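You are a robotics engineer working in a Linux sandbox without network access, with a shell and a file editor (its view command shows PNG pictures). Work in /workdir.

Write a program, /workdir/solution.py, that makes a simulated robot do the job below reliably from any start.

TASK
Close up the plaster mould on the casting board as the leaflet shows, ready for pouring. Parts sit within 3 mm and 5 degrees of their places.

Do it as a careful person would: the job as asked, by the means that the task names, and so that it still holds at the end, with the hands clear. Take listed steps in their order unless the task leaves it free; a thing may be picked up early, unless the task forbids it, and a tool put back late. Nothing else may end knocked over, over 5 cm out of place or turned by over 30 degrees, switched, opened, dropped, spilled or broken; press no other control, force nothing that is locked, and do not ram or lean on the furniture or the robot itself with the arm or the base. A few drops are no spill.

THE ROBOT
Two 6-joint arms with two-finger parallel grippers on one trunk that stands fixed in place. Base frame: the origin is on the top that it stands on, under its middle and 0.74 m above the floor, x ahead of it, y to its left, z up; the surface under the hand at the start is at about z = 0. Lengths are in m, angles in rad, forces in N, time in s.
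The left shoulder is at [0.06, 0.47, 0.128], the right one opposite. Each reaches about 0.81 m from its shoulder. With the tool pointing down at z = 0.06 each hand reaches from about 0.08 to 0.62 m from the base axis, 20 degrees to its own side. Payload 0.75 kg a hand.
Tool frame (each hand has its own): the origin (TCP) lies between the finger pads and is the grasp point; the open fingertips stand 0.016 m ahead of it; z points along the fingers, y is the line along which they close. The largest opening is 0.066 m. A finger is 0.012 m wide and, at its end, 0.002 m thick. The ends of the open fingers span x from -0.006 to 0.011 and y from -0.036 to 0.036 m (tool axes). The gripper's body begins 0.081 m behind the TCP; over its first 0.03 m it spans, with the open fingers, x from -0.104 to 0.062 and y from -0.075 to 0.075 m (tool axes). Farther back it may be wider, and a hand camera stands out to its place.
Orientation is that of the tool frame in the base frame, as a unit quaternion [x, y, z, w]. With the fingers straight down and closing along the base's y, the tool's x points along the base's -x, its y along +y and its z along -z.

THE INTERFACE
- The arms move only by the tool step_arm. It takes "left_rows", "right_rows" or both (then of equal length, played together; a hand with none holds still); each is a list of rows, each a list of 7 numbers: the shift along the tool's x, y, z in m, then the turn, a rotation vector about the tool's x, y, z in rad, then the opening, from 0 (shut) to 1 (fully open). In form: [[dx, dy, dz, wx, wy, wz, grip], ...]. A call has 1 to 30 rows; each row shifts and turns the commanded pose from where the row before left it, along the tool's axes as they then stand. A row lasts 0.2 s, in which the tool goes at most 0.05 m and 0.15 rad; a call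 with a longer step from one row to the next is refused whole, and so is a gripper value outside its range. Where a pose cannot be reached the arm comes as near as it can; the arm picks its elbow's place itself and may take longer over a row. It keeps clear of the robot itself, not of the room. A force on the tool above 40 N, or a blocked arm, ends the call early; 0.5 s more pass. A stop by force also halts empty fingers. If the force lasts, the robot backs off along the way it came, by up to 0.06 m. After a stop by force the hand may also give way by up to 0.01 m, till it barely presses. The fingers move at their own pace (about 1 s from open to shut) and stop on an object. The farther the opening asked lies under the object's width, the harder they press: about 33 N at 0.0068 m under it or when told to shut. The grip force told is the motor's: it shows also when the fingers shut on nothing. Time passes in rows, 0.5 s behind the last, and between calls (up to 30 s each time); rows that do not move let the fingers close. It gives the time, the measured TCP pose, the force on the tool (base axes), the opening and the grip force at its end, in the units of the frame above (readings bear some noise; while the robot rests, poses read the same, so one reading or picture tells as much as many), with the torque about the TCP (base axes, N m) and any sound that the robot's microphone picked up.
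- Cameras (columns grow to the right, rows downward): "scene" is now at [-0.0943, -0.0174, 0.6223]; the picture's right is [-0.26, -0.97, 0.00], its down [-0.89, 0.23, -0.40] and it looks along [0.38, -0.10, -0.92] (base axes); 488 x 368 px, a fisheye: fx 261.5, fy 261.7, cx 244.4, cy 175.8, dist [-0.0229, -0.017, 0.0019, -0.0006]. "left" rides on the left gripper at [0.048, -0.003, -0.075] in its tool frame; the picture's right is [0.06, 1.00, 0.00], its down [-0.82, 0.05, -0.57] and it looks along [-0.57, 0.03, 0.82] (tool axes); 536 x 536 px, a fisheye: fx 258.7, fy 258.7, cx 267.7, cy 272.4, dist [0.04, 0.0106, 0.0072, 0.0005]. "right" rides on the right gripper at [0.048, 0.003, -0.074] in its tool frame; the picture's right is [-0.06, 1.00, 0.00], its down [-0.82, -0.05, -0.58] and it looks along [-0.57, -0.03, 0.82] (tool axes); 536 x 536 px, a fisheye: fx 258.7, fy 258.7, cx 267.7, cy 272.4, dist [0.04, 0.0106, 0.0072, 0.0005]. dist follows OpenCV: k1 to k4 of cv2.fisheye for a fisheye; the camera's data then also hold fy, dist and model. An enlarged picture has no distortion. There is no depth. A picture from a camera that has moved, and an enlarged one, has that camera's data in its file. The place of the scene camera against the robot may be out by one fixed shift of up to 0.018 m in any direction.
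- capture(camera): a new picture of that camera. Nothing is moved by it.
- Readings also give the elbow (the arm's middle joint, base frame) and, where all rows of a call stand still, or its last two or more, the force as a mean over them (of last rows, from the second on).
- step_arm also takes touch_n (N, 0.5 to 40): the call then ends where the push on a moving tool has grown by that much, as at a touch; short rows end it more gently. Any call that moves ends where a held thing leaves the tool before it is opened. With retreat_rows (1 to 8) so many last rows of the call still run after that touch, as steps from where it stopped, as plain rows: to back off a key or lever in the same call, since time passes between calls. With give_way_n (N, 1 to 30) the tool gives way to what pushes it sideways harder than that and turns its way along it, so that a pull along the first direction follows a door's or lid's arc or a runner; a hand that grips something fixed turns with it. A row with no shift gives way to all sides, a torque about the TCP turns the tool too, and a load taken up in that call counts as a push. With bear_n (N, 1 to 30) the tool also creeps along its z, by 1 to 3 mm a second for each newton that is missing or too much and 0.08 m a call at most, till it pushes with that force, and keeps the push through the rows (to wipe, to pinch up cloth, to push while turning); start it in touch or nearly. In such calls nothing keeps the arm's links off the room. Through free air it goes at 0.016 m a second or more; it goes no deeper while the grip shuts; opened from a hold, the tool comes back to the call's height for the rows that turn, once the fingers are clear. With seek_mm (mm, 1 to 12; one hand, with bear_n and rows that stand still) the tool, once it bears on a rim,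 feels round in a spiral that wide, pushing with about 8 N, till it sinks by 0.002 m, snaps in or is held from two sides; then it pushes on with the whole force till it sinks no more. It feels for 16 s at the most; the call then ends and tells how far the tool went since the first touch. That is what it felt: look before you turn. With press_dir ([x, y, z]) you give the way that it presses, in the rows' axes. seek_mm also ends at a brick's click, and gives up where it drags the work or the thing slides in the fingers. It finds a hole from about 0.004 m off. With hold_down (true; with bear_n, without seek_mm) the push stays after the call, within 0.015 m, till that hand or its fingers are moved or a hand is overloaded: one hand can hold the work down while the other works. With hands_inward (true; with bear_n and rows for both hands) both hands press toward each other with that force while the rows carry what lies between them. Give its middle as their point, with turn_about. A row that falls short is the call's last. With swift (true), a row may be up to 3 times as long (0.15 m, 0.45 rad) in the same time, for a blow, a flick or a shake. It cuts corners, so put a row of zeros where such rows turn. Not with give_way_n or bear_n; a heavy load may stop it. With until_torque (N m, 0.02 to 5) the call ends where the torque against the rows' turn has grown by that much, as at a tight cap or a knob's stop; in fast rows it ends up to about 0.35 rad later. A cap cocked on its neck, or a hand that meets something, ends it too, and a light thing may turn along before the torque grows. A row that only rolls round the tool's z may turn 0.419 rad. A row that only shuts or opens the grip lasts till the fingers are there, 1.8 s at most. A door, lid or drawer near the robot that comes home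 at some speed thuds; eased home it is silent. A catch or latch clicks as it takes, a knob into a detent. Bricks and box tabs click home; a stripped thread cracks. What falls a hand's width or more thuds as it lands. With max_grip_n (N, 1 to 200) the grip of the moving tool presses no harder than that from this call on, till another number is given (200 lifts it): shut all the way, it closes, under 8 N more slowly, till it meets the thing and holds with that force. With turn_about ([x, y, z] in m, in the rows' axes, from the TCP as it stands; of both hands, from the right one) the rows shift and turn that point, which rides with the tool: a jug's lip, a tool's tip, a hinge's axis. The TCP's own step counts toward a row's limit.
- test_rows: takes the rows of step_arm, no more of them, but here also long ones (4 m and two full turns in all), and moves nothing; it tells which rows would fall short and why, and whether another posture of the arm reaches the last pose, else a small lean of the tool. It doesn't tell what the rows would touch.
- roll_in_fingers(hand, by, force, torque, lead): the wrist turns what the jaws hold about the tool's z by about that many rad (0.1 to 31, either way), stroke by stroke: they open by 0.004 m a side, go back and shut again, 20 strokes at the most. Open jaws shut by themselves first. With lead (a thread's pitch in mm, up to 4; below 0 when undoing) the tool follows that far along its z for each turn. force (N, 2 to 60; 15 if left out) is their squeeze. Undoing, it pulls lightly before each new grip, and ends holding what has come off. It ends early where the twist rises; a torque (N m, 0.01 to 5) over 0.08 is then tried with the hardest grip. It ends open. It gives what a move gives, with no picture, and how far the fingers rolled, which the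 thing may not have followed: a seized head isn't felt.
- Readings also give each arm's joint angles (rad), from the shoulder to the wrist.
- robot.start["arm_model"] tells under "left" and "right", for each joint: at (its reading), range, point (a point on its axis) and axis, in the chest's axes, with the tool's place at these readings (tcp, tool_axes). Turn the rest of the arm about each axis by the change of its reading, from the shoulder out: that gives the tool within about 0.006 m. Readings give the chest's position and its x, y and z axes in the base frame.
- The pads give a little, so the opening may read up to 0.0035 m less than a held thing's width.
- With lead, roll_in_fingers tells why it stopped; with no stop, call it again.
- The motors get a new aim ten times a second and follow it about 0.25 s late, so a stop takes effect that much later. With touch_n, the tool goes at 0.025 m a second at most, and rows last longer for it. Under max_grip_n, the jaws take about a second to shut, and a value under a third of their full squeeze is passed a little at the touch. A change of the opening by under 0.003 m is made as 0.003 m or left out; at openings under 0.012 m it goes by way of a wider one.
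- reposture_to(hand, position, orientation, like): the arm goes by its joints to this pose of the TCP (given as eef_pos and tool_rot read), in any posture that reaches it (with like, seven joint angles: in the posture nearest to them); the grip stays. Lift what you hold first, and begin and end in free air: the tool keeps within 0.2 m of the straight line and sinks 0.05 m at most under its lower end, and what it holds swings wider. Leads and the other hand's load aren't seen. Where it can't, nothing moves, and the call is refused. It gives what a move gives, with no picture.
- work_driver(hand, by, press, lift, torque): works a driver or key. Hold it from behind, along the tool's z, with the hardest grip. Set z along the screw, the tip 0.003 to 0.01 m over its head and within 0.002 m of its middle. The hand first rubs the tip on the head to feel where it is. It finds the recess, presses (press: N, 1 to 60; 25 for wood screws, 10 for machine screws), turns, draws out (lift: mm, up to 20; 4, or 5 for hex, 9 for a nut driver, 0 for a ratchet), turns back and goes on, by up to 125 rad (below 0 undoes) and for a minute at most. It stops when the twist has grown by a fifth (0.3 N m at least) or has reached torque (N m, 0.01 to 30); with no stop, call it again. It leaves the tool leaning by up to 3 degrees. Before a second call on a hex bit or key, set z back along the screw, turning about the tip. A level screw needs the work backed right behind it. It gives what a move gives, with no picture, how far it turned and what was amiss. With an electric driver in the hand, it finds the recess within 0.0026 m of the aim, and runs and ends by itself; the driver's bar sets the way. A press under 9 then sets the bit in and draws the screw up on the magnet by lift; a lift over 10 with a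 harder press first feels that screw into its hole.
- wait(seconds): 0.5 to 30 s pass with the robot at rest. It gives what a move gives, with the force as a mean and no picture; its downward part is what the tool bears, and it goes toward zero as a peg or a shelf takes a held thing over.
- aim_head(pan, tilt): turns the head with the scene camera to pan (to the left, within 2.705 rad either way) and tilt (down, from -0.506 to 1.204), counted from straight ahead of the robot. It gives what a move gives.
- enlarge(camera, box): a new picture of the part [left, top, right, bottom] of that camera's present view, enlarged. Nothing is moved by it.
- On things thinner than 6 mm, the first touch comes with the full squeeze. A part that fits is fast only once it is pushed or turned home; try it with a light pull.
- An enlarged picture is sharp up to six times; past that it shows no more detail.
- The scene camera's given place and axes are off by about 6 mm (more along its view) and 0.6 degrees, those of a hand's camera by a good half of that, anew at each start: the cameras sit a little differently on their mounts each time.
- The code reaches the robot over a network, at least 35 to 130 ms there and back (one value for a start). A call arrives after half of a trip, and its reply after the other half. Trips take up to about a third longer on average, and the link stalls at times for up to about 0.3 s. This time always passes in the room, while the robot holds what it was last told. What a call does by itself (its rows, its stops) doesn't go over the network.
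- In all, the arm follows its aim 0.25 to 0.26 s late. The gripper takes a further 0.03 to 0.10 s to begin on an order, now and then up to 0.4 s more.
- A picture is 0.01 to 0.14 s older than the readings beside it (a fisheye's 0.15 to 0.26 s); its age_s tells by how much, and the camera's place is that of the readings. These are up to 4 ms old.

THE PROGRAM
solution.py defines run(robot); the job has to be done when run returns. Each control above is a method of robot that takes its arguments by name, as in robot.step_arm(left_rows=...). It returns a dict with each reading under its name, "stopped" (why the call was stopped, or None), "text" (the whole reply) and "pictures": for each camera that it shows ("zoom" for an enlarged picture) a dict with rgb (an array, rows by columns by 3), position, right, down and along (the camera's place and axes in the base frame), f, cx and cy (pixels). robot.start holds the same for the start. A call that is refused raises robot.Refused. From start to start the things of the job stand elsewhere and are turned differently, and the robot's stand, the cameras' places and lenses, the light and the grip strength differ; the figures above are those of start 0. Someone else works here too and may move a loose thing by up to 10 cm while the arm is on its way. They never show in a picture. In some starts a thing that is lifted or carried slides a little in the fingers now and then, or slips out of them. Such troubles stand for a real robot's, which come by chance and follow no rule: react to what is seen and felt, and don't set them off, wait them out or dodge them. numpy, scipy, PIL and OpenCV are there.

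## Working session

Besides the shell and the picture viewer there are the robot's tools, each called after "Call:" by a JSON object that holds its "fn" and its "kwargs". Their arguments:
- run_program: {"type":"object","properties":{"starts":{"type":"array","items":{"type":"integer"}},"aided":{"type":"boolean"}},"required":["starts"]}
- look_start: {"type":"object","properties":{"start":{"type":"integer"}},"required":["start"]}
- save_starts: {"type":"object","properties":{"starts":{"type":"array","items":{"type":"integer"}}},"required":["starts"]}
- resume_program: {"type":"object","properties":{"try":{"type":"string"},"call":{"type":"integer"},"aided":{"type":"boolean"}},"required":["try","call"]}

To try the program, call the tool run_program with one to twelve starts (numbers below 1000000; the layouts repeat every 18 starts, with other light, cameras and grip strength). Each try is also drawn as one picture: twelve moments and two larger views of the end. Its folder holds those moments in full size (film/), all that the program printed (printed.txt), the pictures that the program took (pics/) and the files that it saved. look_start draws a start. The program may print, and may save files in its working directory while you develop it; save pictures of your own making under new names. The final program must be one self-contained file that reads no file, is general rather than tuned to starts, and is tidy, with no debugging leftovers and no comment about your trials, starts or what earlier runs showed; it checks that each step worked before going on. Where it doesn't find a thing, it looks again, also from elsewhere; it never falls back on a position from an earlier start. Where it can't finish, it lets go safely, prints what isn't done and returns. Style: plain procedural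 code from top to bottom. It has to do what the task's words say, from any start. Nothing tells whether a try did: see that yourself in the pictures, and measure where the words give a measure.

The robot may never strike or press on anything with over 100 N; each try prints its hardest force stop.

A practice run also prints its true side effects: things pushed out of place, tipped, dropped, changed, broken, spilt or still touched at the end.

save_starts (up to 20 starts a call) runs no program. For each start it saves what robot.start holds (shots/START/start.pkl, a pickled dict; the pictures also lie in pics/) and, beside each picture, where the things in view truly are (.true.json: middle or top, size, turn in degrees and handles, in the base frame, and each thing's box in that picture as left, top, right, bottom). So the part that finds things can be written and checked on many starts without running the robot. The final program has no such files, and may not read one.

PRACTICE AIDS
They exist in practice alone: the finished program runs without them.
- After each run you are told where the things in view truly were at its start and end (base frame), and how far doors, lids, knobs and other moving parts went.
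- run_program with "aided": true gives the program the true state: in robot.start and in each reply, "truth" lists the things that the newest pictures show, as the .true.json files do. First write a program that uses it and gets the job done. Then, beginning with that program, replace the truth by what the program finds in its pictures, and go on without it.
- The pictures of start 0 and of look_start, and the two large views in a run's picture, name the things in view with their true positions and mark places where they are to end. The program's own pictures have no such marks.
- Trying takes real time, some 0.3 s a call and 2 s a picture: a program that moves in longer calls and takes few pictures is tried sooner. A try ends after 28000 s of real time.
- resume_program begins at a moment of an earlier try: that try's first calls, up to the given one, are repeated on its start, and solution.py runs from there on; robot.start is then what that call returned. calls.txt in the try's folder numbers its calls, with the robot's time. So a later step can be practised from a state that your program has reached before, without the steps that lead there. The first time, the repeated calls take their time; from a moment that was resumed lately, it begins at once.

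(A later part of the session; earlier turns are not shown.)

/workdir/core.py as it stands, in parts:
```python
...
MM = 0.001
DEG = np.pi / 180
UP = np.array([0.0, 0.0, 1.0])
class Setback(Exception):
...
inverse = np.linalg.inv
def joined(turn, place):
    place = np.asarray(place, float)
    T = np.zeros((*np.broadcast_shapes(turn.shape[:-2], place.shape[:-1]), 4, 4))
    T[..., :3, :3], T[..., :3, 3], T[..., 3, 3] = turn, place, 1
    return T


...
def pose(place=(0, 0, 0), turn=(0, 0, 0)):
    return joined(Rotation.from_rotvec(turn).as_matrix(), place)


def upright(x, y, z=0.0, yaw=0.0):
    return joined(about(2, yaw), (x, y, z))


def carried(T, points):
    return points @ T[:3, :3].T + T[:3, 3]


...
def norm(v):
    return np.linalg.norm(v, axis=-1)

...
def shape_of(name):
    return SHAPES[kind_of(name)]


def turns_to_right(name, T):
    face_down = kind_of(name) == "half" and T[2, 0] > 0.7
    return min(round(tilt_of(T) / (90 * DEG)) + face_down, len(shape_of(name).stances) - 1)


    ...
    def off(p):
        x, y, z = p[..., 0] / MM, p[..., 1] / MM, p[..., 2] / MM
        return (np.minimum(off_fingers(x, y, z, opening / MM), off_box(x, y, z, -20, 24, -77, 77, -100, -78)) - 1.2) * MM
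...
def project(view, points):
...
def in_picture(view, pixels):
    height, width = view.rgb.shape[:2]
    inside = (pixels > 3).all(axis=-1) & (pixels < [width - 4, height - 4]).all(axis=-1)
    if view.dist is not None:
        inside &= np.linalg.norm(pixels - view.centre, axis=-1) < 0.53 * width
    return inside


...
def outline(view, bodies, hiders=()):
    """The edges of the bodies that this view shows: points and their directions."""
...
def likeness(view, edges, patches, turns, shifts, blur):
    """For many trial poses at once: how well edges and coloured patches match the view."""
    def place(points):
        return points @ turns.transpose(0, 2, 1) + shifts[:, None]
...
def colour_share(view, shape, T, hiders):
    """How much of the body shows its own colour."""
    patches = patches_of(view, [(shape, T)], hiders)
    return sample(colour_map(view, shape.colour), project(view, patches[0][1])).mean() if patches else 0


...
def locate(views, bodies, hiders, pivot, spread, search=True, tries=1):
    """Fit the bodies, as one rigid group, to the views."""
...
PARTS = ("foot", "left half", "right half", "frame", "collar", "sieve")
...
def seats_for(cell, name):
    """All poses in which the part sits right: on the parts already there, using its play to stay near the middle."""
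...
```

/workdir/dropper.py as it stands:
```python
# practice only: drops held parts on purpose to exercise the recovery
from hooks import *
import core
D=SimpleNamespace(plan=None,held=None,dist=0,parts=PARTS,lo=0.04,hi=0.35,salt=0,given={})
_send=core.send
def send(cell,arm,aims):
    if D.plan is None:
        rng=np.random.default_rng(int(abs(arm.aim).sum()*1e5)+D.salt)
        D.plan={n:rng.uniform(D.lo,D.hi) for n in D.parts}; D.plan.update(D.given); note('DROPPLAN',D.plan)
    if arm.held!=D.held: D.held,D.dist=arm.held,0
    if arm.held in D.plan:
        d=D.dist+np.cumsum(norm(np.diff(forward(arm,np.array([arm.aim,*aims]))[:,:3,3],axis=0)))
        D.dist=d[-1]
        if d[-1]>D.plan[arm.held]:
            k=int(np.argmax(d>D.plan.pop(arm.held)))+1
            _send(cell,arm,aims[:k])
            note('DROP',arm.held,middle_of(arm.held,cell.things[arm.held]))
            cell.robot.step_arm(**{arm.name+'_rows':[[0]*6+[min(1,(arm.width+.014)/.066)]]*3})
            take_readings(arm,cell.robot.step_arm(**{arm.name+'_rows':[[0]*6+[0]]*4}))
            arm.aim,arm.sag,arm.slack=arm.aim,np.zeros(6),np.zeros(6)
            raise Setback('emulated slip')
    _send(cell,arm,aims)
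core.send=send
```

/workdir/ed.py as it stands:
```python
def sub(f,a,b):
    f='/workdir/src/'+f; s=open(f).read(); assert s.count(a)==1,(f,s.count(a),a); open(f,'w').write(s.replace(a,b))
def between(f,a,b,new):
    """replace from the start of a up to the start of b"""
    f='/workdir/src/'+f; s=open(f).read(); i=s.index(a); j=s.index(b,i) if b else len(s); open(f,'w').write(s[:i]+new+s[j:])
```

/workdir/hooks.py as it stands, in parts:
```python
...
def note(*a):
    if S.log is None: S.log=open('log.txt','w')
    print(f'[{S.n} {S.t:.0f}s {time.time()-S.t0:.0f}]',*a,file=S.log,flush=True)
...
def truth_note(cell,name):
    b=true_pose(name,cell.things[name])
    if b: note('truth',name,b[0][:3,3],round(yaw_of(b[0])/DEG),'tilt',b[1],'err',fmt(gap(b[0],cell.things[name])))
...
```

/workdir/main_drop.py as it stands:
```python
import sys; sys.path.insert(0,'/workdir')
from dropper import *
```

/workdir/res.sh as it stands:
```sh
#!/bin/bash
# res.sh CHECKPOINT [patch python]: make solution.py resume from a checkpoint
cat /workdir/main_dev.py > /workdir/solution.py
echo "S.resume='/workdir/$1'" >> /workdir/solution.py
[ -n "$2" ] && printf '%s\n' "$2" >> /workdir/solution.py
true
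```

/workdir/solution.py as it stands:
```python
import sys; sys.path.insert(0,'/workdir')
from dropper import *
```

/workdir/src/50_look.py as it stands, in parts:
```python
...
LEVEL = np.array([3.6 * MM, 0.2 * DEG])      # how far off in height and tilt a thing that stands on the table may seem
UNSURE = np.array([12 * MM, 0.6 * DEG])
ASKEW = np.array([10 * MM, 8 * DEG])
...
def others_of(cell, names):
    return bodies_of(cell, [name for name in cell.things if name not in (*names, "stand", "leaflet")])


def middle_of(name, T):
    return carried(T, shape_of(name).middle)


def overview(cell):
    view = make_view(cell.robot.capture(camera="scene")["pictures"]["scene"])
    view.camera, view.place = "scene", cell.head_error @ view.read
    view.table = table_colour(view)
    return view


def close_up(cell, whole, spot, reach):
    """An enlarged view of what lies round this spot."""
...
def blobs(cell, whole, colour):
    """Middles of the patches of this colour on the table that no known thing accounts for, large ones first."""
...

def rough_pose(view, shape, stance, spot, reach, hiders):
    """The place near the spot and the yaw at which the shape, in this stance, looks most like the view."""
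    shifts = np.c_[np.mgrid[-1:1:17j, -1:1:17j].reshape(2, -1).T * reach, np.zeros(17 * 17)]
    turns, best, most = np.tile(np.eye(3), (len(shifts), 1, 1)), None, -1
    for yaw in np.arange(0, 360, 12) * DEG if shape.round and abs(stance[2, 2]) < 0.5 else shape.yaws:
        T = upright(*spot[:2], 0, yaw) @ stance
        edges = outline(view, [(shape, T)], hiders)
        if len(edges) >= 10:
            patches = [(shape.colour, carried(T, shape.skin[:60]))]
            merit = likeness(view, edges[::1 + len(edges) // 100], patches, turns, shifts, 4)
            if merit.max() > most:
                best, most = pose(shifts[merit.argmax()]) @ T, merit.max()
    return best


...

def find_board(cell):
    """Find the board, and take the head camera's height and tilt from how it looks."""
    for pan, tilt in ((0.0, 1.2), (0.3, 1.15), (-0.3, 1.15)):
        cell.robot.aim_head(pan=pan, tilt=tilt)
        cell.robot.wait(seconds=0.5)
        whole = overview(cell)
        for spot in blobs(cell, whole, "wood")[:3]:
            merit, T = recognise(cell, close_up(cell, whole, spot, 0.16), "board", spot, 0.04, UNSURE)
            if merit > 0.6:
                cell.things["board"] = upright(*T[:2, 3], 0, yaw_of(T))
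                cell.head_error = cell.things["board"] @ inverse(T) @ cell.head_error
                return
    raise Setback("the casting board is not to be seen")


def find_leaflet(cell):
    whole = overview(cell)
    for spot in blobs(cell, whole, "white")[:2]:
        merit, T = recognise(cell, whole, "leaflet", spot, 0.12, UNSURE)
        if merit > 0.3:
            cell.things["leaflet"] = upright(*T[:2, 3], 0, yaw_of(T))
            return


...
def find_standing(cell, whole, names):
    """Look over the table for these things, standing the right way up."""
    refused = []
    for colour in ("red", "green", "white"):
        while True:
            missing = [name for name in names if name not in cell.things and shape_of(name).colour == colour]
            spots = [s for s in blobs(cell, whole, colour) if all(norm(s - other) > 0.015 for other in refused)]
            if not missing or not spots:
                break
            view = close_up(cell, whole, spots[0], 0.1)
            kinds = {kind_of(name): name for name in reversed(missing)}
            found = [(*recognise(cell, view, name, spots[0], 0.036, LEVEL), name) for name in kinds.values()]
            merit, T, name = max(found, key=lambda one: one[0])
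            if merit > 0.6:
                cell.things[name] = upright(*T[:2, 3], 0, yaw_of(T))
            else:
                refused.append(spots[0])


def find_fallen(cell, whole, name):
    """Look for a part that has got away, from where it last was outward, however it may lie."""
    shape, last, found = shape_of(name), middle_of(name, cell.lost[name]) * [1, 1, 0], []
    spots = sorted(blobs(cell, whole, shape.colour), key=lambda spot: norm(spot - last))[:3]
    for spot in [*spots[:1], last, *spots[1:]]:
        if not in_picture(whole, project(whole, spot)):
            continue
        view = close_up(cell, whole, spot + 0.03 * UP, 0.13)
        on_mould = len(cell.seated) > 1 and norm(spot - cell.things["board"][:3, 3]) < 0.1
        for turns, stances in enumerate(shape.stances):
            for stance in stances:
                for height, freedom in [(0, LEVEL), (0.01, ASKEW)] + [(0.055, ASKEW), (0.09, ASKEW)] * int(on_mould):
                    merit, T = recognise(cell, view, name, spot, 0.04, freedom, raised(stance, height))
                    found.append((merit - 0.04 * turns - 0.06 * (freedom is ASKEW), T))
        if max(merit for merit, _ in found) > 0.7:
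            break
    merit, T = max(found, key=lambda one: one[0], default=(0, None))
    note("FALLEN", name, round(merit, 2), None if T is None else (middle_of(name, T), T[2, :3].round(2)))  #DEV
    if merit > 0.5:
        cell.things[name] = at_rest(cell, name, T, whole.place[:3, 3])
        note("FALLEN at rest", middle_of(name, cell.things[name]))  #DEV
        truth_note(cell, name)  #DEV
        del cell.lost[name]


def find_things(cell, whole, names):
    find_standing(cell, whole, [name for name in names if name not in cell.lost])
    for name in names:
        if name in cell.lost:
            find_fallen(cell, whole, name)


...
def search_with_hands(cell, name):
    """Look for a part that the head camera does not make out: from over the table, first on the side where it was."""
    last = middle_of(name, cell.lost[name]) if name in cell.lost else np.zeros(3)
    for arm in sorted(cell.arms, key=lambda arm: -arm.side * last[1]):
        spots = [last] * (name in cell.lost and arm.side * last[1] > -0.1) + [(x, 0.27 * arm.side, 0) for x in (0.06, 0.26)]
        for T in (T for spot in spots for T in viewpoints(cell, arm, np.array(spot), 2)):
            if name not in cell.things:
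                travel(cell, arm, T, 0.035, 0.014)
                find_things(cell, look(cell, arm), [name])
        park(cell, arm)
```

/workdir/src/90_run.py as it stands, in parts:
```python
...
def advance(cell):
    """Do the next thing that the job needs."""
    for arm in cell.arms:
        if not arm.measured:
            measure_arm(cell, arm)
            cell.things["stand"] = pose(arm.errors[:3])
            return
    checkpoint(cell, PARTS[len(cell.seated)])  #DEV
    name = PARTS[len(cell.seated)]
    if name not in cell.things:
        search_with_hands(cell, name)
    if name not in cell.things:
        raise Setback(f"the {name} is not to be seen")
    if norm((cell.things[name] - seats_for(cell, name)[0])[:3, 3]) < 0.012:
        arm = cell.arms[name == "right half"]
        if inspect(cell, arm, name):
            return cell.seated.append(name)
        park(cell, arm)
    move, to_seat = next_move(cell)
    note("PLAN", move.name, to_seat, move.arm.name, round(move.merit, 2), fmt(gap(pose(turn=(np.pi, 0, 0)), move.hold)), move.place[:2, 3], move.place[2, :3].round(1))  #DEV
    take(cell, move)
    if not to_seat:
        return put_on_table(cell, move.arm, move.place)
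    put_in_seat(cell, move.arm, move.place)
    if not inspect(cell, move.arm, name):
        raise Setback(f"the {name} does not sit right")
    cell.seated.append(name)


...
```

View /workdir/runs/031_start1/film.png

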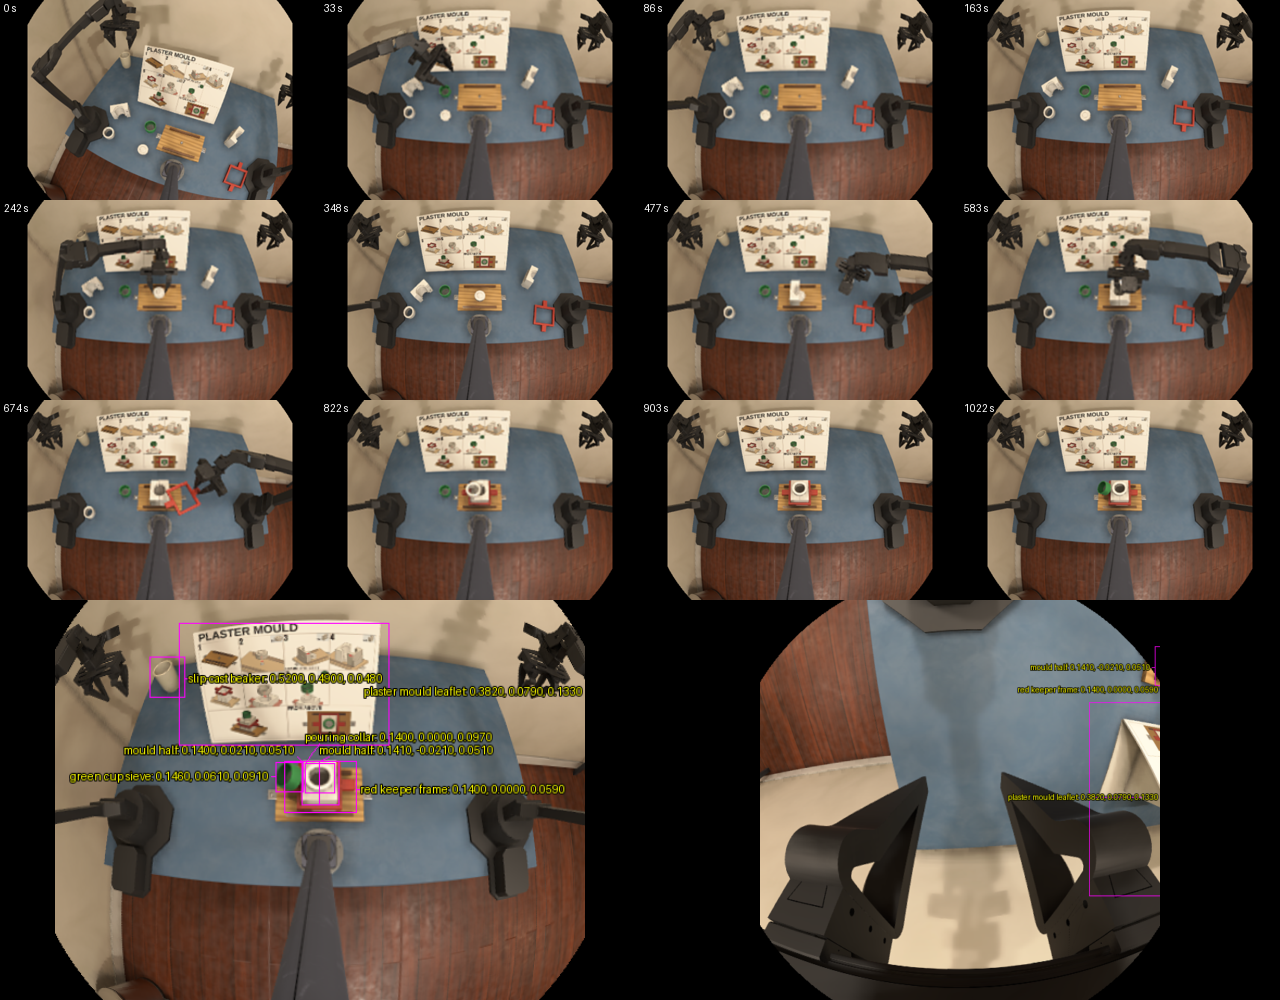

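```bash
cd /workdir; python3 - <<'E'
from ed import *
between('50_look.py','def rough_pose','def find_board','''def spun(name, spot, turns=0):
    """The thing's poses at this spot of the table that look unlike and are this many quarter turns from upright."""
    shape = shape_of(name)
    yaws = np.arange(0, 360, 12) * DEG if shape.round and turns == 1 else shape.yaws
    return (upright(*spot[:2], 0, yaws)[:, None] @ shape.stances[turns]).reshape(-1, 4, 4)


def rough_poses(view, shape, trials, reach, hiders):
    """The trial poses, each shifted by up to reach to where it looks most like the view; the best first."""
    shifts = np.c_[np.mgrid[-1:1:17j, -1:1:17j].reshape(2, -1).T * reach, np.zeros(17 * 17)]
    turns, found = np.tile(np.eye(3), (len(shifts), 1, 1)), []
    for T in trials:
        edges = outline(view, [(shape, T)], hiders)
        if len(edges) >= 10:
            patches = [(shape.colour, carried(T, shape.skin[:60]))]
            merit = likeness(view, edges[::1 + len(edges) // 100], patches, turns, shifts, 4)
            found.append((merit.max(), pose(shifts[merit.argmax()]) @ T))
    return [T for _, T in sorted(found, key=lambda one: -one[0])]


def refined(cell, view, name, T, reach, freedom):
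    """How well the named thing explains the view near this pose (0 to 1), and in what pose."""
    shape, hiders = shape_of(name), others_of(cell, [name])
    spread = np.r_[[reach / 8] * 2, freedom[[0, 1, 1]], max(freedom[1], 5 * DEG)]
    fit = locate([view], [(shape, T)], hiders, middle_of(name, T), spread, tries=3 if freedom is ASKEW else 1)
    T = fit.motion @ T
    note("recognise", name, middle_of(name, T), T[2, :3].round(2), round(fit.share, 2), fit.hits, round(colour_share(view, shape, T, hiders), 2))  #DEV
    return fit.share * min(1, colour_share(view, shape, T, hiders) / 0.6), T


def recognise(cell, view, name, trials, reach, freedom):
    """The same, starting from the best of these trial poses."""
    rough = rough_poses(view, shape_of(name), trials, reach, others_of(cell, [name]))
    return refined(cell, view, name, rough[0], reach, freedom) if rough else (0, trials[0])


def height_over(name, T, bodies):
    """The gap between a part and the nearest of the table and these bodies; below 0 where it reaches into one."""
    points = carried(T, np.vstack([shape_of(name).edges[:, :3], shape_of(name).skin]))
    return min([points[:, 2].min(), *(shape.off(carried(inverse(B), points)).min() for shape, B in bodies)])


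def at_rest(cell, name, T, eye):
    """The pose, shifted along the line of sight till it just touches something: one view tells distance badly."""
    way, bodies = (eye - T[:3, 3]) / norm(eye - T[:3, 3]), others_of(cell, [name])
    shifts = np.arange(-90, 26) * MM
    gaps = np.array([height_over(name, pose(by * way) @ T, bodies) for by in shifts])
    return pose(shifts[np.argmin(np.abs(gaps) + 0.03 * np.abs(shifts))] * way) @ T


def tumbled(cell, view, name, spot):
    """The likeliest poses of a part that shows at this spot, leaning in any way on anything."""
    shape, eye = shape_of(name), view.place[:3, 3]
    middle = spot + (eye - spot) * (0.03 + 0.06 * (len(cell.seated) > 1) - spot[2]) / (eye[2] - spot[2])
    turns = [Rotation.random(150 if shape.round else 900, 0).as_matrix(), spun(name, spot)[:, :3, :3]]
    rough = rough_poses(view, shape, joined(np.vstack(turns), middle) @ pose(-shape.middle), 0.04, [])
    return [at_rest(cell, name, T, eye) for T in rough[:8]]


''')
sub('50_look.py','''            merit, T = recognise(cell, close_up(cell, whole, spot, 0.16), "board", spot, 0.04, UNSURE)''','''            merit, T = recognise(cell, close_up(cell, whole, spot, 0.16), "board", spun("board", spot), 0.04, UNSURE)''')
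sub('50_look.py','"leaflet", spot, 0.12','"leaflet", spun("leaflet", spot), 0.12')
sub('50_look.py','recognise(cell, view, name, spots[0], 0.036, LEVEL)','recognise(cell, view, name, spun(name, spots[0]), 0.036, LEVEL)')
between('50_look.py','def find_fallen','def find_things','''def find_fallen(cell, whole, name):
    """Look for a part that has got away, from where it last was outward, however it may lie."""
    shape, last, found = shape_of(name), middle_of(name, cell.lost[name]), [(0, None)]
    last[2] = 0.07 if len(cell.seated) > 1 and over_board(cell, last) else 0.015
    spots = sorted(blobs(cell, whole, shape.colour), key=lambda spot: norm(spot - last))[:3]
    for spot in [*spots[:1], last, *spots[1:]]:
        if not in_picture(whole, project(whole, spot)) or max(merit for merit, _ in found) > 0.7:
            continue
        view = close_up(cell, whole, spot + 0.03 * UP, 0.13)
        trials = [spun(name, spot, turns) for turns in range(len(shape.stances))]
        trials += [seats_for(cell, name)[:2]] if name == PARTS[len(cell.seated)] and spot is last else []
        fits = [recognise(cell, view, name, group, 0.04, LEVEL) for group in trials]
        if max(merit for merit, _ in fits) < 0.8:
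            askew = [refined(cell, view, name, T, 0.04, ASKEW) for T in tumbled(cell, view, name, spot)]
            fits += [(merit - 0.06, T) for merit, T in askew]
        found += [(merit - 0.04 * turns_to_right(name, T), T) for merit, T in fits]
    merit, T = max(found, key=lambda one: one[0])
    note("FALLEN", name, round(merit, 2), None if T is None else (middle_of(name, T), T[2, :3].round(2)))  #DEV
    if merit > 0.5:
        cell.things[name] = at_rest(cell, name, T, whole.place[:3, 3])
        note("FALLEN at rest", middle_of(name, cell.things[name]))  #DEV
        truth_note(cell, name)  #DEV
        del cell.lost[name]


''')
sub('50_look.py','''def overview(cell):''','''def over_board(cell, point):
    return shape_of("board").off(carried(inverse(cell.things["board"]), point * [1, 1, 0])) < 0.03


def overview(cell):''')
sub('50_look.py','''        spots = [last] * (name in cell.lost and arm.side * last[1] > -0.1) + [(x, 0.27 * arm.side, 0) for x in (0.06, 0.26)]
''','''        spots = [last] if name in cell.lost and arm.side * last[1] > -0.1 else []
        spots += [(x, 0.27 * arm.side, 0) for x in (0.06, 0.26)]
''')
sub('90_run.py','''    if norm((cell.things[name] - seats_for(cell, name)[0])[:3, 3]) < 0.012:
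        arm = cell.arms[name == "right half"]
        if inspect''','''    middle = middle_of(name, cell.things[name])
    if over_board(cell, middle):
        arm = min(cell.arms, key=lambda arm: norm(middle - arm.shoulder))
        if inspect''')
E
./build.sh; ls runs/031_start1/pics | tail -8; ls runs/031_start1/cp* | tail -4; cat sv.py | head -30
```

```text
774_left.json
774_left.png
777_scene.json
777_scene.png
778_zoom.json
778_zoom.png
779_zoom.json
779_zoom.png
runs/031_start1/cp_716_collar.pkl
runs/031_start1/cp_722_sieve.pkl
runs/031_start1/cp_731_sieve.pkl
runs/031_start1/cp_99_foot.pkl
# sv.py RUN k...: raw crop and overlay of sights
import sys,pickle,glob,numpy as np,cv2
from PIL import Image
from hooks import *
def sights(d):
    f=open(d+'/sights.pkl','rb'); out={}
    while True:
        try: s=pickle.load(f); out[s['k']]=s
        except EOFError: return out
def view_of(d,s):
    import json
    fs=sorted(glob.glob(f"{d}/pics/*_{s['cam']}.png")); best=None
    for f in fs:
        j=json.load(open(f[:-4]+'.json')); 
        e=norm(np.array(j['position'])-s['place'][:3,3])+.1*norm(np.array(j['along'])-s['place'][:3,2])
        if best is None or e<best[0]: best=(e,f,j)
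    return best
if __name__=='__main__':
    d=sys.argv[1]; ims=[]
    for k in sys.argv[2:]:
        ims.append(cv2.resize(np.array(Image.open(f'{d}/ov/{int(k):03d}.jpg'))[90:450,90:450],None,fx=1.7,fy=1.7,interpolation=cv2.INTER_CUBIC))
    Image.fromarray(np.hstack(ims)).save('tmp/a.png')
```

```bash
cd /workdir; python3 - <<'E'
from ed import *
sub('50_look.py','''    turns = [Rotation.random(150 if shape.round else 900, 0).as_matrix(), spun(name, spot)[:, :3, :3]]
    rough = rough_poses(view, shape, joined(np.vstack(turns), middle) @ pose(-shape.middle), 0.04, [])
''','''    turns = np.vstack([Rotation.random(150 if shape.round else 900, 0).as_matrix(), spun(name, spot)[:, :3, :3]])
    turns = turns[turns[:, 2, 2] > 0.3] if name == "frame" else turns       # the frame's two faces are alike
    rough = rough_poses(view, shape, joined(turns, middle) @ pose(-shape.middle), 0.04, [])
''')
E
./build.sh; ./res.sh runs/031_start1/cp_716_collar.pkl "
def patch(cell):
    cell.things.pop('sieve'); cell.lost['sieve']=upright(.14,.0475,.125)
S.patch=patch"
```

```text
(no output)
```

Call:
{"fn": "resume_program", "kwargs": {"try": "031_start1", "call": 716, "aided": true}}

```text
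start 1: the program ran to its end; ended at 1052 s after 68 calls; force stops 0; side effects: none; picture: runs/032_start1/film.png
truly, at the start (base frame, m): plaster foot piece middle [0.05, 0.153, 0.011], turned -12.0 degrees; mould half middle [0.231, -0.241, 0.039], turned 61.0 degrees; mould half middle [0.18, 0.331, 0.039], turned 32.0 degrees; red keeper frame middle [0.045, -0.306, 0.007], turned 170.0 degrees; pouring collar middle [0.055, 0.339, 0.013], turned -64.0 degrees; green cup sieve middle [0.162, 0.162, 0.017], turned 33.0 degrees; plaster mould leaflet middle [0.382, 0.079, 0.133], turned -89.0 degrees; slip-cast beaker middle [0.52, 0.49, 0.048], turned -90.0 degrees
truly, at the end (base frame, m): plaster foot piece middle [0.14, 0.0, 0.023], turned -12.0 degrees; mould half middle [0.141, -0.021, 0.051], turned -90.0 degrees; mould half middle [0.14, 0.021, 0.051], turned 90.0 degrees; red keeper frame middle [0.14, 0.0, 0.059], turned 90.0 degrees; pouring collar middle [0.14, 0.0, 0.097], turned -4.0 degrees; green cup sieve middle [0.141, -0.001, 0.119], turned -5.0 degrees; slip-cast beaker middle [0.52, 0.49, 0.048], turned -90.0 degrees; plaster mould leaflet middle [0.382, 0.079, 0.133], turned -89.0 degrees
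The mould is closed up.
```

```bash
cd /workdir; grep -vE "travel|chi|ease|inspect" runs/032_start1/log.txt | cut -c1-170 | sed -E 's/ +/ /g' | head -50
```

```text
[717 952s 220] still collar 0.67 180 0.97 [ 0.4 0.3 -0.8 -0.2 0.4 0. ]
[717 952s 220] still beaker 0.86 202 0.79 [ 1.3 0.2 1. -0.2 0.3 -0. ]
[718 952s 220] recognise sieve [0.1753 0.0707 0.0172] [-0. -0. 1.] 0.32 37 0.98
[718 952s 220] recognise sieve [0.1727 0.0791 0.0262] [-1. 0. 0.] 0.5 71 0.96
[718 952s 221] recognise sieve [0.1805 0.0805 0.0172] [ 0. 0. -1.] 0.33 47 0.88
[718 952s 222] recognise sieve [0.1405 0.0627 0.0897] [ 0.3 -0.6 0.74] 0.98 245 0.95
[718 952s 222] recognise sieve [0.1403 0.0626 0.0901] [-0.67 -0.06 0.74] 0.98 248 0.95
[718 952s 222] recognise sieve [0.141 0.0653 0.089 ] [-0.13 0.3 0.94] 0.37 99 0.96
[718 952s 222] recognise sieve [0.1394 0.0645 0.0954] [ 0.39 0.27 -0.88] 0.45 87 0.95
[718 952s 223] recognise sieve [0.1361 0.0639 0.0969] [-0.56 -0.24 0.8 ] 0.42 103 0.93
[718 952s 223] recognise sieve [0.1387 0.0646 0.0964] [ 0.38 0.3 -0.87] 0.49 93 0.95
[718 952s 223] recognise sieve [0.1372 0.0611 0.0968] [ 0.69 0.63 -0.35] 0.56 103 0.91
[718 952s 224] recognise sieve [0.1393 0.0642 0.0947] [ 0.48 -0.06 -0.87] 0.49 92 0.94
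[718 952s 224] FALLEN sieve 0.92 (array([0.1403, 0.0626, 0.0901]), array([-0.67, -0.06, 0.74]))
[718 952s 224] FALLEN at rest [0.1399 0.0626 0.091 ]
[718 952s 224] truth sieve [0.146 0.061 0.053] 27 tilt 42 err [ -5.9 -9.9 25.4 -38.7 21.2 56.1]
[721 963s 226] sight 1 ['board'] 0.97 189 [ 0.1 -0.1 -0.1 0. 0. 0. ] col 0.61
[721 963s 226] sight 2 ['foot'] 0.67 18 [ 0.8 0.3 -0.1 0. 0. 0. ] col 0.43
[721 963s 226] sight 3 ['left half'] 0.79 31 [ 0.2 0.3 -0.1 -0.1 -0.2 -0. ] col 0.73
[721 963s 226] sight 4 ['right half'] 0.75 62 [ 0.1 -0.3 0.1 -0.1 -0. 0.1] col 0.85
[721 963s 226] sight 5 ['frame'] 0.98 108 [ 0. -0.1 0.1 -0.1 0.1 0. ] col 0.72
[721 963s 227] sight 6 ['collar'] 0.71 96 [ 0.1 -0.3 0.3 -0. -0. 0. ] col 0.92
[721 963s 227] placed collar [ 0.7 0.2 83.4 0.4 0.3 -0. ]
[721 963s 227] truth collar [0.14 0. 0.084] -4 tilt 0 err [-5.1 2. -0.6 0.4 0.3 3.8]
[721 963s 227] sits collar 0.7 -0.6 0.5
[724 971s 228] still sieve 0.69 172 0.94 [ 0.8 0.6 -0.8 -0.4 0.2 -0.1]
[724 971s 228] still beaker 0.86 201 0.79 [ 1.3 0.2 1. -0.2 0.3 -0. ]
[727 977s 231] sight 7 ['board'] 0.94 285 [ 0.4 -0. 0.2 -0. 0.1 -0.1] col 0.62
[727 977s 231] sight 8 ['foot'] 0.0 0 [0. 0. 0. 0. 0. 0.] col 0.0
[727 977s 231] sight 9 ['left half'] 0.9 72 [-0.1 -0.3 -0. -0.3 0.2 0.1] col 0.59
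[727 977s 231] sight 10 ['right half'] 0.76 13 [-0.1 0.1 -0.2 -0.1 -0.1 0. ] col 0.95
[727 977s 231] sight 11 ['frame'] 0.86 137 [ 0.4 -0.5 -0.2 -0.1 -0.1 0.1] col 0.84
[727 977s 231] sight 12 ['collar'] 0.0 0 [0. 0. 0. 0. 0. 0.] col 0.0
[727 977s 231] sight 13 ['sieve'] 0.94 96 [ 0.3 -0.4 0.2 0.3 0.3 -0.2] col 0.83
[727 977s 231] placed sieve [ 6.1 49. 78.6 -33.7 31.2 81.8]
[727 977s 231] truth sieve [0.146 0.061 0.053] 27 tilt 42 err [ -5.7 -10.2 25.6 -38.2 21.3 56. ]
[727 977s 231] sits sieve 49.4 -23.4 41.9
[728 982s 233] PLAN sieve True left 3.62 [ 5. -1.3 29.1 25.8 -3.4 163.1] [0.1346 0.0019] [0. 0. 1.]
[732 991s 235] sight 14 ['sieve'] 0.98 212 [ 0.1 -0.8 -0.8 -0.2 -0. 0.2] col 0.74
[732 991s 235] truth sieve [0.146 0.061 0.053] 27 tilt 42 err [ -5.5 -11. 24.8 -38.4 21.3 56.2]
[741 999s 238] sight 15 ['sieve'] 1.0 216 [-0. 0.2 -0.1 -0.1 0. -0.3] col 0.73
[741 999s 238] truth sieve [0.146 0.061 0.053] 27 tilt 42 err [ -5.6 -10.8 24.8 -38.4 21.5 55.9]
[748 1006s 240] gripped sieve 0.0522 [-1.2 0.9 -0.6 0. -0.1 -0.5]
[752 1010s 242] sight 16 ['sieve'] 1.0 211 [ 1.4 -0.4 0. -0.2 0.2 -0.2] col 0.7
[752 1010s 242] truth sieve [0.145 0.06 0.075] 28 tilt 42 err [ -4.7 -10.6 24.4 -39.1 20.9 54.9]
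[758 1020s 246] sight 17 ['sieve'] 1.0 214 [-0.2 -0.1 0.1 0.1 0.3 0. ] col 0.64
[758 1020s 246] truth sieve [0.141 0. 0.132] -5 tilt 0 err [-4.7 1.9 -0.2 0.1 -0. 49.7]
[758 1020s 246] sight 18 ['board', 'foot', 'left half', 'right half', 'frame', 'collar'] 0.96 401 [ 0.2 -0.1 0. -0.1 0. 0. ] col 0.25
[758 1020s 246] sight 19 ['foot'] 0.0 0 [0. 0. 0. 0. 0. 0.] col 0.0
[758 1020s 246] sight 20 ['left half'] 0.92 23 [ 0.1 -0.2 -0.2 0. -0. 0.1] col 0.93
```

```bash
cd /workdir; cp main_drop.py solution.py
```

```text
(no output)
```

Call:
{"fn": "run_program", "kwargs": {"starts": [4,7,8,9,10,11], "aided": true}}

```text
start 4: the program ran to its end; ended at 914 s after 658 calls; force stops 0; side effects: none; picture: runs/033_start4/film.png
truly, at the start (base frame, m): plaster foot piece middle [0.282, 0.087, 0.011], turned -97.0 degrees; mould half middle [0.249, -0.194, 0.039], turned 7.0 degrees; mould half middle [0.24, 0.248, 0.039], turned 104.0 degrees; red keeper frame middle [0.068, -0.295, 0.007], turned 146.0 degrees; pouring collar middle [0.105, 0.23, 0.013], turned 78.0 degrees; green cup sieve middle [0.256, 0.004, 0.017], turned 96.0 degrees; slip-cast beaker middle [0.52, 0.49, 0.048], turned -90.0 degrees; plaster mould leaflet middle [0.445, -0.021, 0.133], turned -97.0 degrees
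truly, at the end (base frame, m): plaster foot piece middle [0.14, 0.0, 0.023], turned 24.0 degrees; mould half middle [0.14, -0.021, 0.051], turned -90.0 degrees; mould half middle [0.14, 0.021, 0.051], turned 90.0 degrees; red keeper frame middle [0.14, 0.0, 0.059], turned 90.0 degrees; pouring collar middle [0.14, 0.0, 0.097], turned 56.0 degrees; green cup sieve middle [0.14, -0.001, 0.119], turned 69.0 degrees; slip-cast beaker middle [0.52, 0.49, 0.048], turned -90.0 degrees
Setback: emulated slip.
The foot is not in the fingers.
Setback: emulated slip.
The left half is not in the fingers.
Setback: emulated slip.
The right half is not in the fingers.
Setback: emulated slip.
The frame is not in the fingers.
Setback: emulated slip.
The collar is not in the fingers.
The mould is closed up.

start 7: the program ran to its end; ended at 1151 s after 885 calls; force stops 0; side effects: none; picture: runs/033_start7/film.png
truly, at the start (base frame, m): plaster foot piece middle [0.067, 0.189, 0.011], turned -106.0 degrees; mould half middle [0.23, -0.157, 0.039], turned 13.0 degrees; mould half middle [0.244, 0.141, 0.039], turned -155.0 degrees; red keeper frame middle [0.062, -0.256, 0.007], turned 159.0 degrees; pouring collar middle [0.047, 0.293, 0.013], turned 21.0 degrees; green cup sieve middle [0.212, 0.305, 0.017], turned 21.0 degrees; plaster mould leaflet middle [0.404, -0.115, 0.133], turned -89.0 degrees; slip-cast beaker middle [0.52, 0.49, 0.048], turned -90.0 degrees
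truly, at the end (base frame, m): mould half middle [0.141, -0.021, 0.051], turned -90.0 degrees; mould half middle [0.141, 0.021, 0.051], turned 90.0 degrees; red keeper frame middle [0.141, 0.0, 0.059], turned 90.0 degrees; pouring collar middle [0.141, 0.0, 0.097], turned 16.0 degrees; green cup sieve middle [0.141, -0.001, 0.119], turned -10.0 degrees; slip-cast beaker middle [0.52, 0.49, 0.048], turned -90.0 degrees; plaster mould leaflet middle [0.404, -0.115, 0.133], turned -89.0 degrees
Setback: emulated slip.
Setback: the left half does not sit right.
Setback: emulated slip.
The right half is not in the fingers.
Setback: the right arm was stopped: stopped in row 3 (right hand): the held thing left the tool; the commanded pose is now the measured one.
The right half is not in the fingers.
Setback: the right arm was stopped: stopped in row 1 (right hand): the held thing left the tool; the commanded pose is now the measured one.
Setback: emulated slip.
The frame is not in the fingers.
Setback: emulated slip.
The collar is not in the fingers.
Setback: emulated slip.
The sieve is not in the fingers.
The mould is closed up.

start 8: the program ran to its end; ended at 420 s after 215 calls; force stops 0; side effects: none; picture: runs/033_start8/film.png
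truly, at the start (base frame, m): plaster foot piece middle [0.004, 0.121, 0.011], turned 142.0 degrees; mould half middle [0.171, -0.186, 0.039], turned 125.0 degrees; mould half middle [0.312, 0.409, 0.039], turned -7.0 degrees; red keeper frame middle [0.0, -0.136, 0.007], turned 90.0 degrees; pouring collar middle [0.099, 0.318, 0.013], turned 31.0 degrees; green cup sieve middle [0.121, 0.196, 0.017], turned -76.0 degrees; slip-cast beaker middle [0.52, 0.49, 0.048], turned -90.0 degrees; plaster mould leaflet middle [0.385, 0.088, 0.133], turned -85.0 degrees
truly, at the end (base frame, m): plaster foot piece middle [0.112, 0.028, 0.028], turned 141.0 degrees; mould half middle [0.171, -0.186, 0.039], turned 125.0 degrees; mould half middle [0.312, 0.409, 0.039], turned -7.0 degrees; red keeper frame middle [0.0, -0.136, 0.007], turned 90.0 degrees; pouring collar middle [0.099, 0.318, 0.013], turned 31.0 degrees; green cup sieve middle [0.121, 0.196, 0.017], turned -76.0 degrees; slip-cast beaker middle [0.52, 0.49, 0.048], turned -90.0 degrees; plaster mould leaflet middle [0.385, 0.088, 0.133], turned -85.0 degrees
Setback: emulated slip.
The foot is not in the fingers.
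Setback: the fingers met something on the way to the foot.
Setback: the foot is out of reach.
Setback: the foot is out of reach.
Setback: the foot is out of reach.
Setback: the foot is out of reach.
Setback: the foot is out of reach.
Setback: the foot is out of reach.
Setback: the foot is out of reach.
Setback: the foot is out of reach.
Setback: the foot is out of reach.
Setback: the foot is out of reach.
Setback: the foot is out of reach.
Not done: foot, left half, right half, frame, collar, sieve not in place.

start 9: the program ran to its end; ended at 997 s after 759 calls; force stops 0; side effects: none; picture: runs/033_start9/film.png
truly, at the start (base frame, m): plaster foot piece middle [0.026, 0.107, 0.011], turned 165.0 degrees; mould half middle [0.221, -0.331, 0.039], turned -173.0 degrees; mould half middle [0.24, 0.137, 0.039], turned -142.0 degrees; red keeper frame middle [0.038, -0.3, 0.007], turned -159.0 degrees; pouring collar middle [0.197, 0.265, 0.013], turned 174.0 degrees; green cup sieve middle [0.08, 0.293, 0.017], turned -8.0 degrees; slip-cast beaker middle [0.52, 0.49, 0.048], turned -90.0 degrees
truly, at the end (base frame, m): mould half middle [0.14, -0.022, 0.051], turned -90.0 degrees; mould half middle [0.14, 0.02, 0.051], turned 90.0 degrees; red keeper frame middle [0.139, -0.001, 0.059], turned 90.0 degrees; pouring collar middle [0.139, -0.001, 0.097], turned -144.0 degrees; green cup sieve middle [0.139, -0.001, 0.119], turned 63.0 degrees; slip-cast beaker middle [0.52, 0.49, 0.048], turned -90.0 degrees
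Setback: emulated slip.
Setback: emulated slip.
The left half is not in the fingers.
Setback: emulated slip.
The right half is not in the fingers.
Setback: emulated slip.
The frame is not in the fingers.
Setback: emulated slip.
The collar is not in the fingers.
Setback: emulated slip.
The sieve is not in the fingers.
The mould is closed up.

start 10: the program ran to its end; ended at 970 s after 785 calls; force stops 0; side effects: none; picture: runs/033_start10/film.png
truly, at the start (base frame, m): plaster foot piece middle [0.274, 0.454, 0.011], turned -73.0 degrees; mould half middle [0.209, -0.274, 0.039], turned -131.0 degrees; mould half middle [0.113, 0.207, 0.039], turned -117.0 degrees; red keeper frame middle [0.041, -0.247, 0.007], turned -109.0 degrees; pouring collar middle [0.269, 0.328, 0.013], turned -128.0 degrees; green cup sieve middle [0.178, 0.299, 0.017], turned 161.0 degrees; slip-cast beaker middle [0.52, 0.49, 0.048], turned -90.0 degrees; plaster mould leaflet middle [0.419, -0.044, 0.133], turned -87.0 degrees
truly, at the end (base frame, m): mould half middle [0.14, -0.021, 0.051], turned -90.0 degrees; mould half middle [0.14, 0.021, 0.051], turned 90.0 degrees; red keeper frame middle [0.14, 0.0, 0.059], turned 90.0 degrees; pouring collar middle [0.139, 0.0, 0.097], turned -129.0 degrees; green cup sieve middle [0.139, 0.0, 0.119], turned -170.0 degrees; slip-cast beaker middle [0.52, 0.49, 0.048], turned -90.0 degrees
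Setback: emulated slip.
The foot is not in the fingers.
Setback: emulated slip.
The left half is not in the fingers.
Setback: emulated slip.
Setback: emulated slip.
The frame is not in the fingers.
Setback: emulated slip.
The collar is not in the fingers.
Setback: emulated slip.
The sieve is not in the fingers.
The mould is closed up.

start 11: the program ran to its end; ended at 1058 s after 836 calls; force stops 0; side effects: none; picture: runs/033_start11/film.png
truly, at the start (base frame, m): plaster foot piece middle [0.149, 0.245, 0.011], turned -82.0 degrees; mould half middle [0.228, -0.234, 0.039], turned -107.0 degrees; mould half middle [0.306, 0.285, 0.039], turned 73.0 degrees; red keeper frame middle [0.034, -0.228, 0.007], turned -126.0 degrees; pouring collar middle [0.057, 0.182, 0.013], turned -25.0 degrees; green cup sieve middle [0.087, 0.338, 0.017], turned -167.0 degrees; slip-cast beaker middle [0.52, 0.49, 0.048], turned -90.0 degrees; plaster mould leaflet middle [0.415, -0.077, 0.133], turned -90.0 degrees
truly, at the end (base frame, m): mould half middle [0.14, -0.021, 0.051], turned -90.0 degrees; mould half middle [0.14, 0.021, 0.051], turned 90.0 degrees; red keeper frame middle [0.14, 0.0, 0.059], turned 90.0 degrees; pouring collar middle [0.14, 0.0, 0.097], turned -28.0 degrees; green cup sieve middle [0.141, 0.0, 0.119], turned -160.0 degrees; slip-cast beaker middle [0.52, 0.49, 0.048], turned -90.0 degrees; plaster mould leaflet middle [0.415, -0.077, 0.133], turned -90.0 degrees
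Setback: emulated slip.
The foot is not in the fingers.
Setback: the left half is not where it was.
Setback: emulated slip.
The left half is not in the fingers.
Setback: emulated slip.
Setback: the right arm was stopped: stopped in row 2 (right hand): the held thing left the tool; the commanded pose is now the measured one.
The right half is not in the fingers.
Setback: the right half does not sit right.
Setback: the right arm was stopped: stopped in row 9 (right hand): the held thing left the tool; the commanded pose is now the measured one.
The frame is not in the fingers.
Setback: emulated slip.
The frame is not in the fingers.
Setback: the right arm was stopped: stopped in row 4 (right hand): the held thing left the tool; the commanded pose is now the measured one.
The frame is not in the fingers.
Setback: emulated slip.
The collar is not in the fingers.
Setback: emulated slip.
The sieve is not in the fingers.
The mould is closed up.
```

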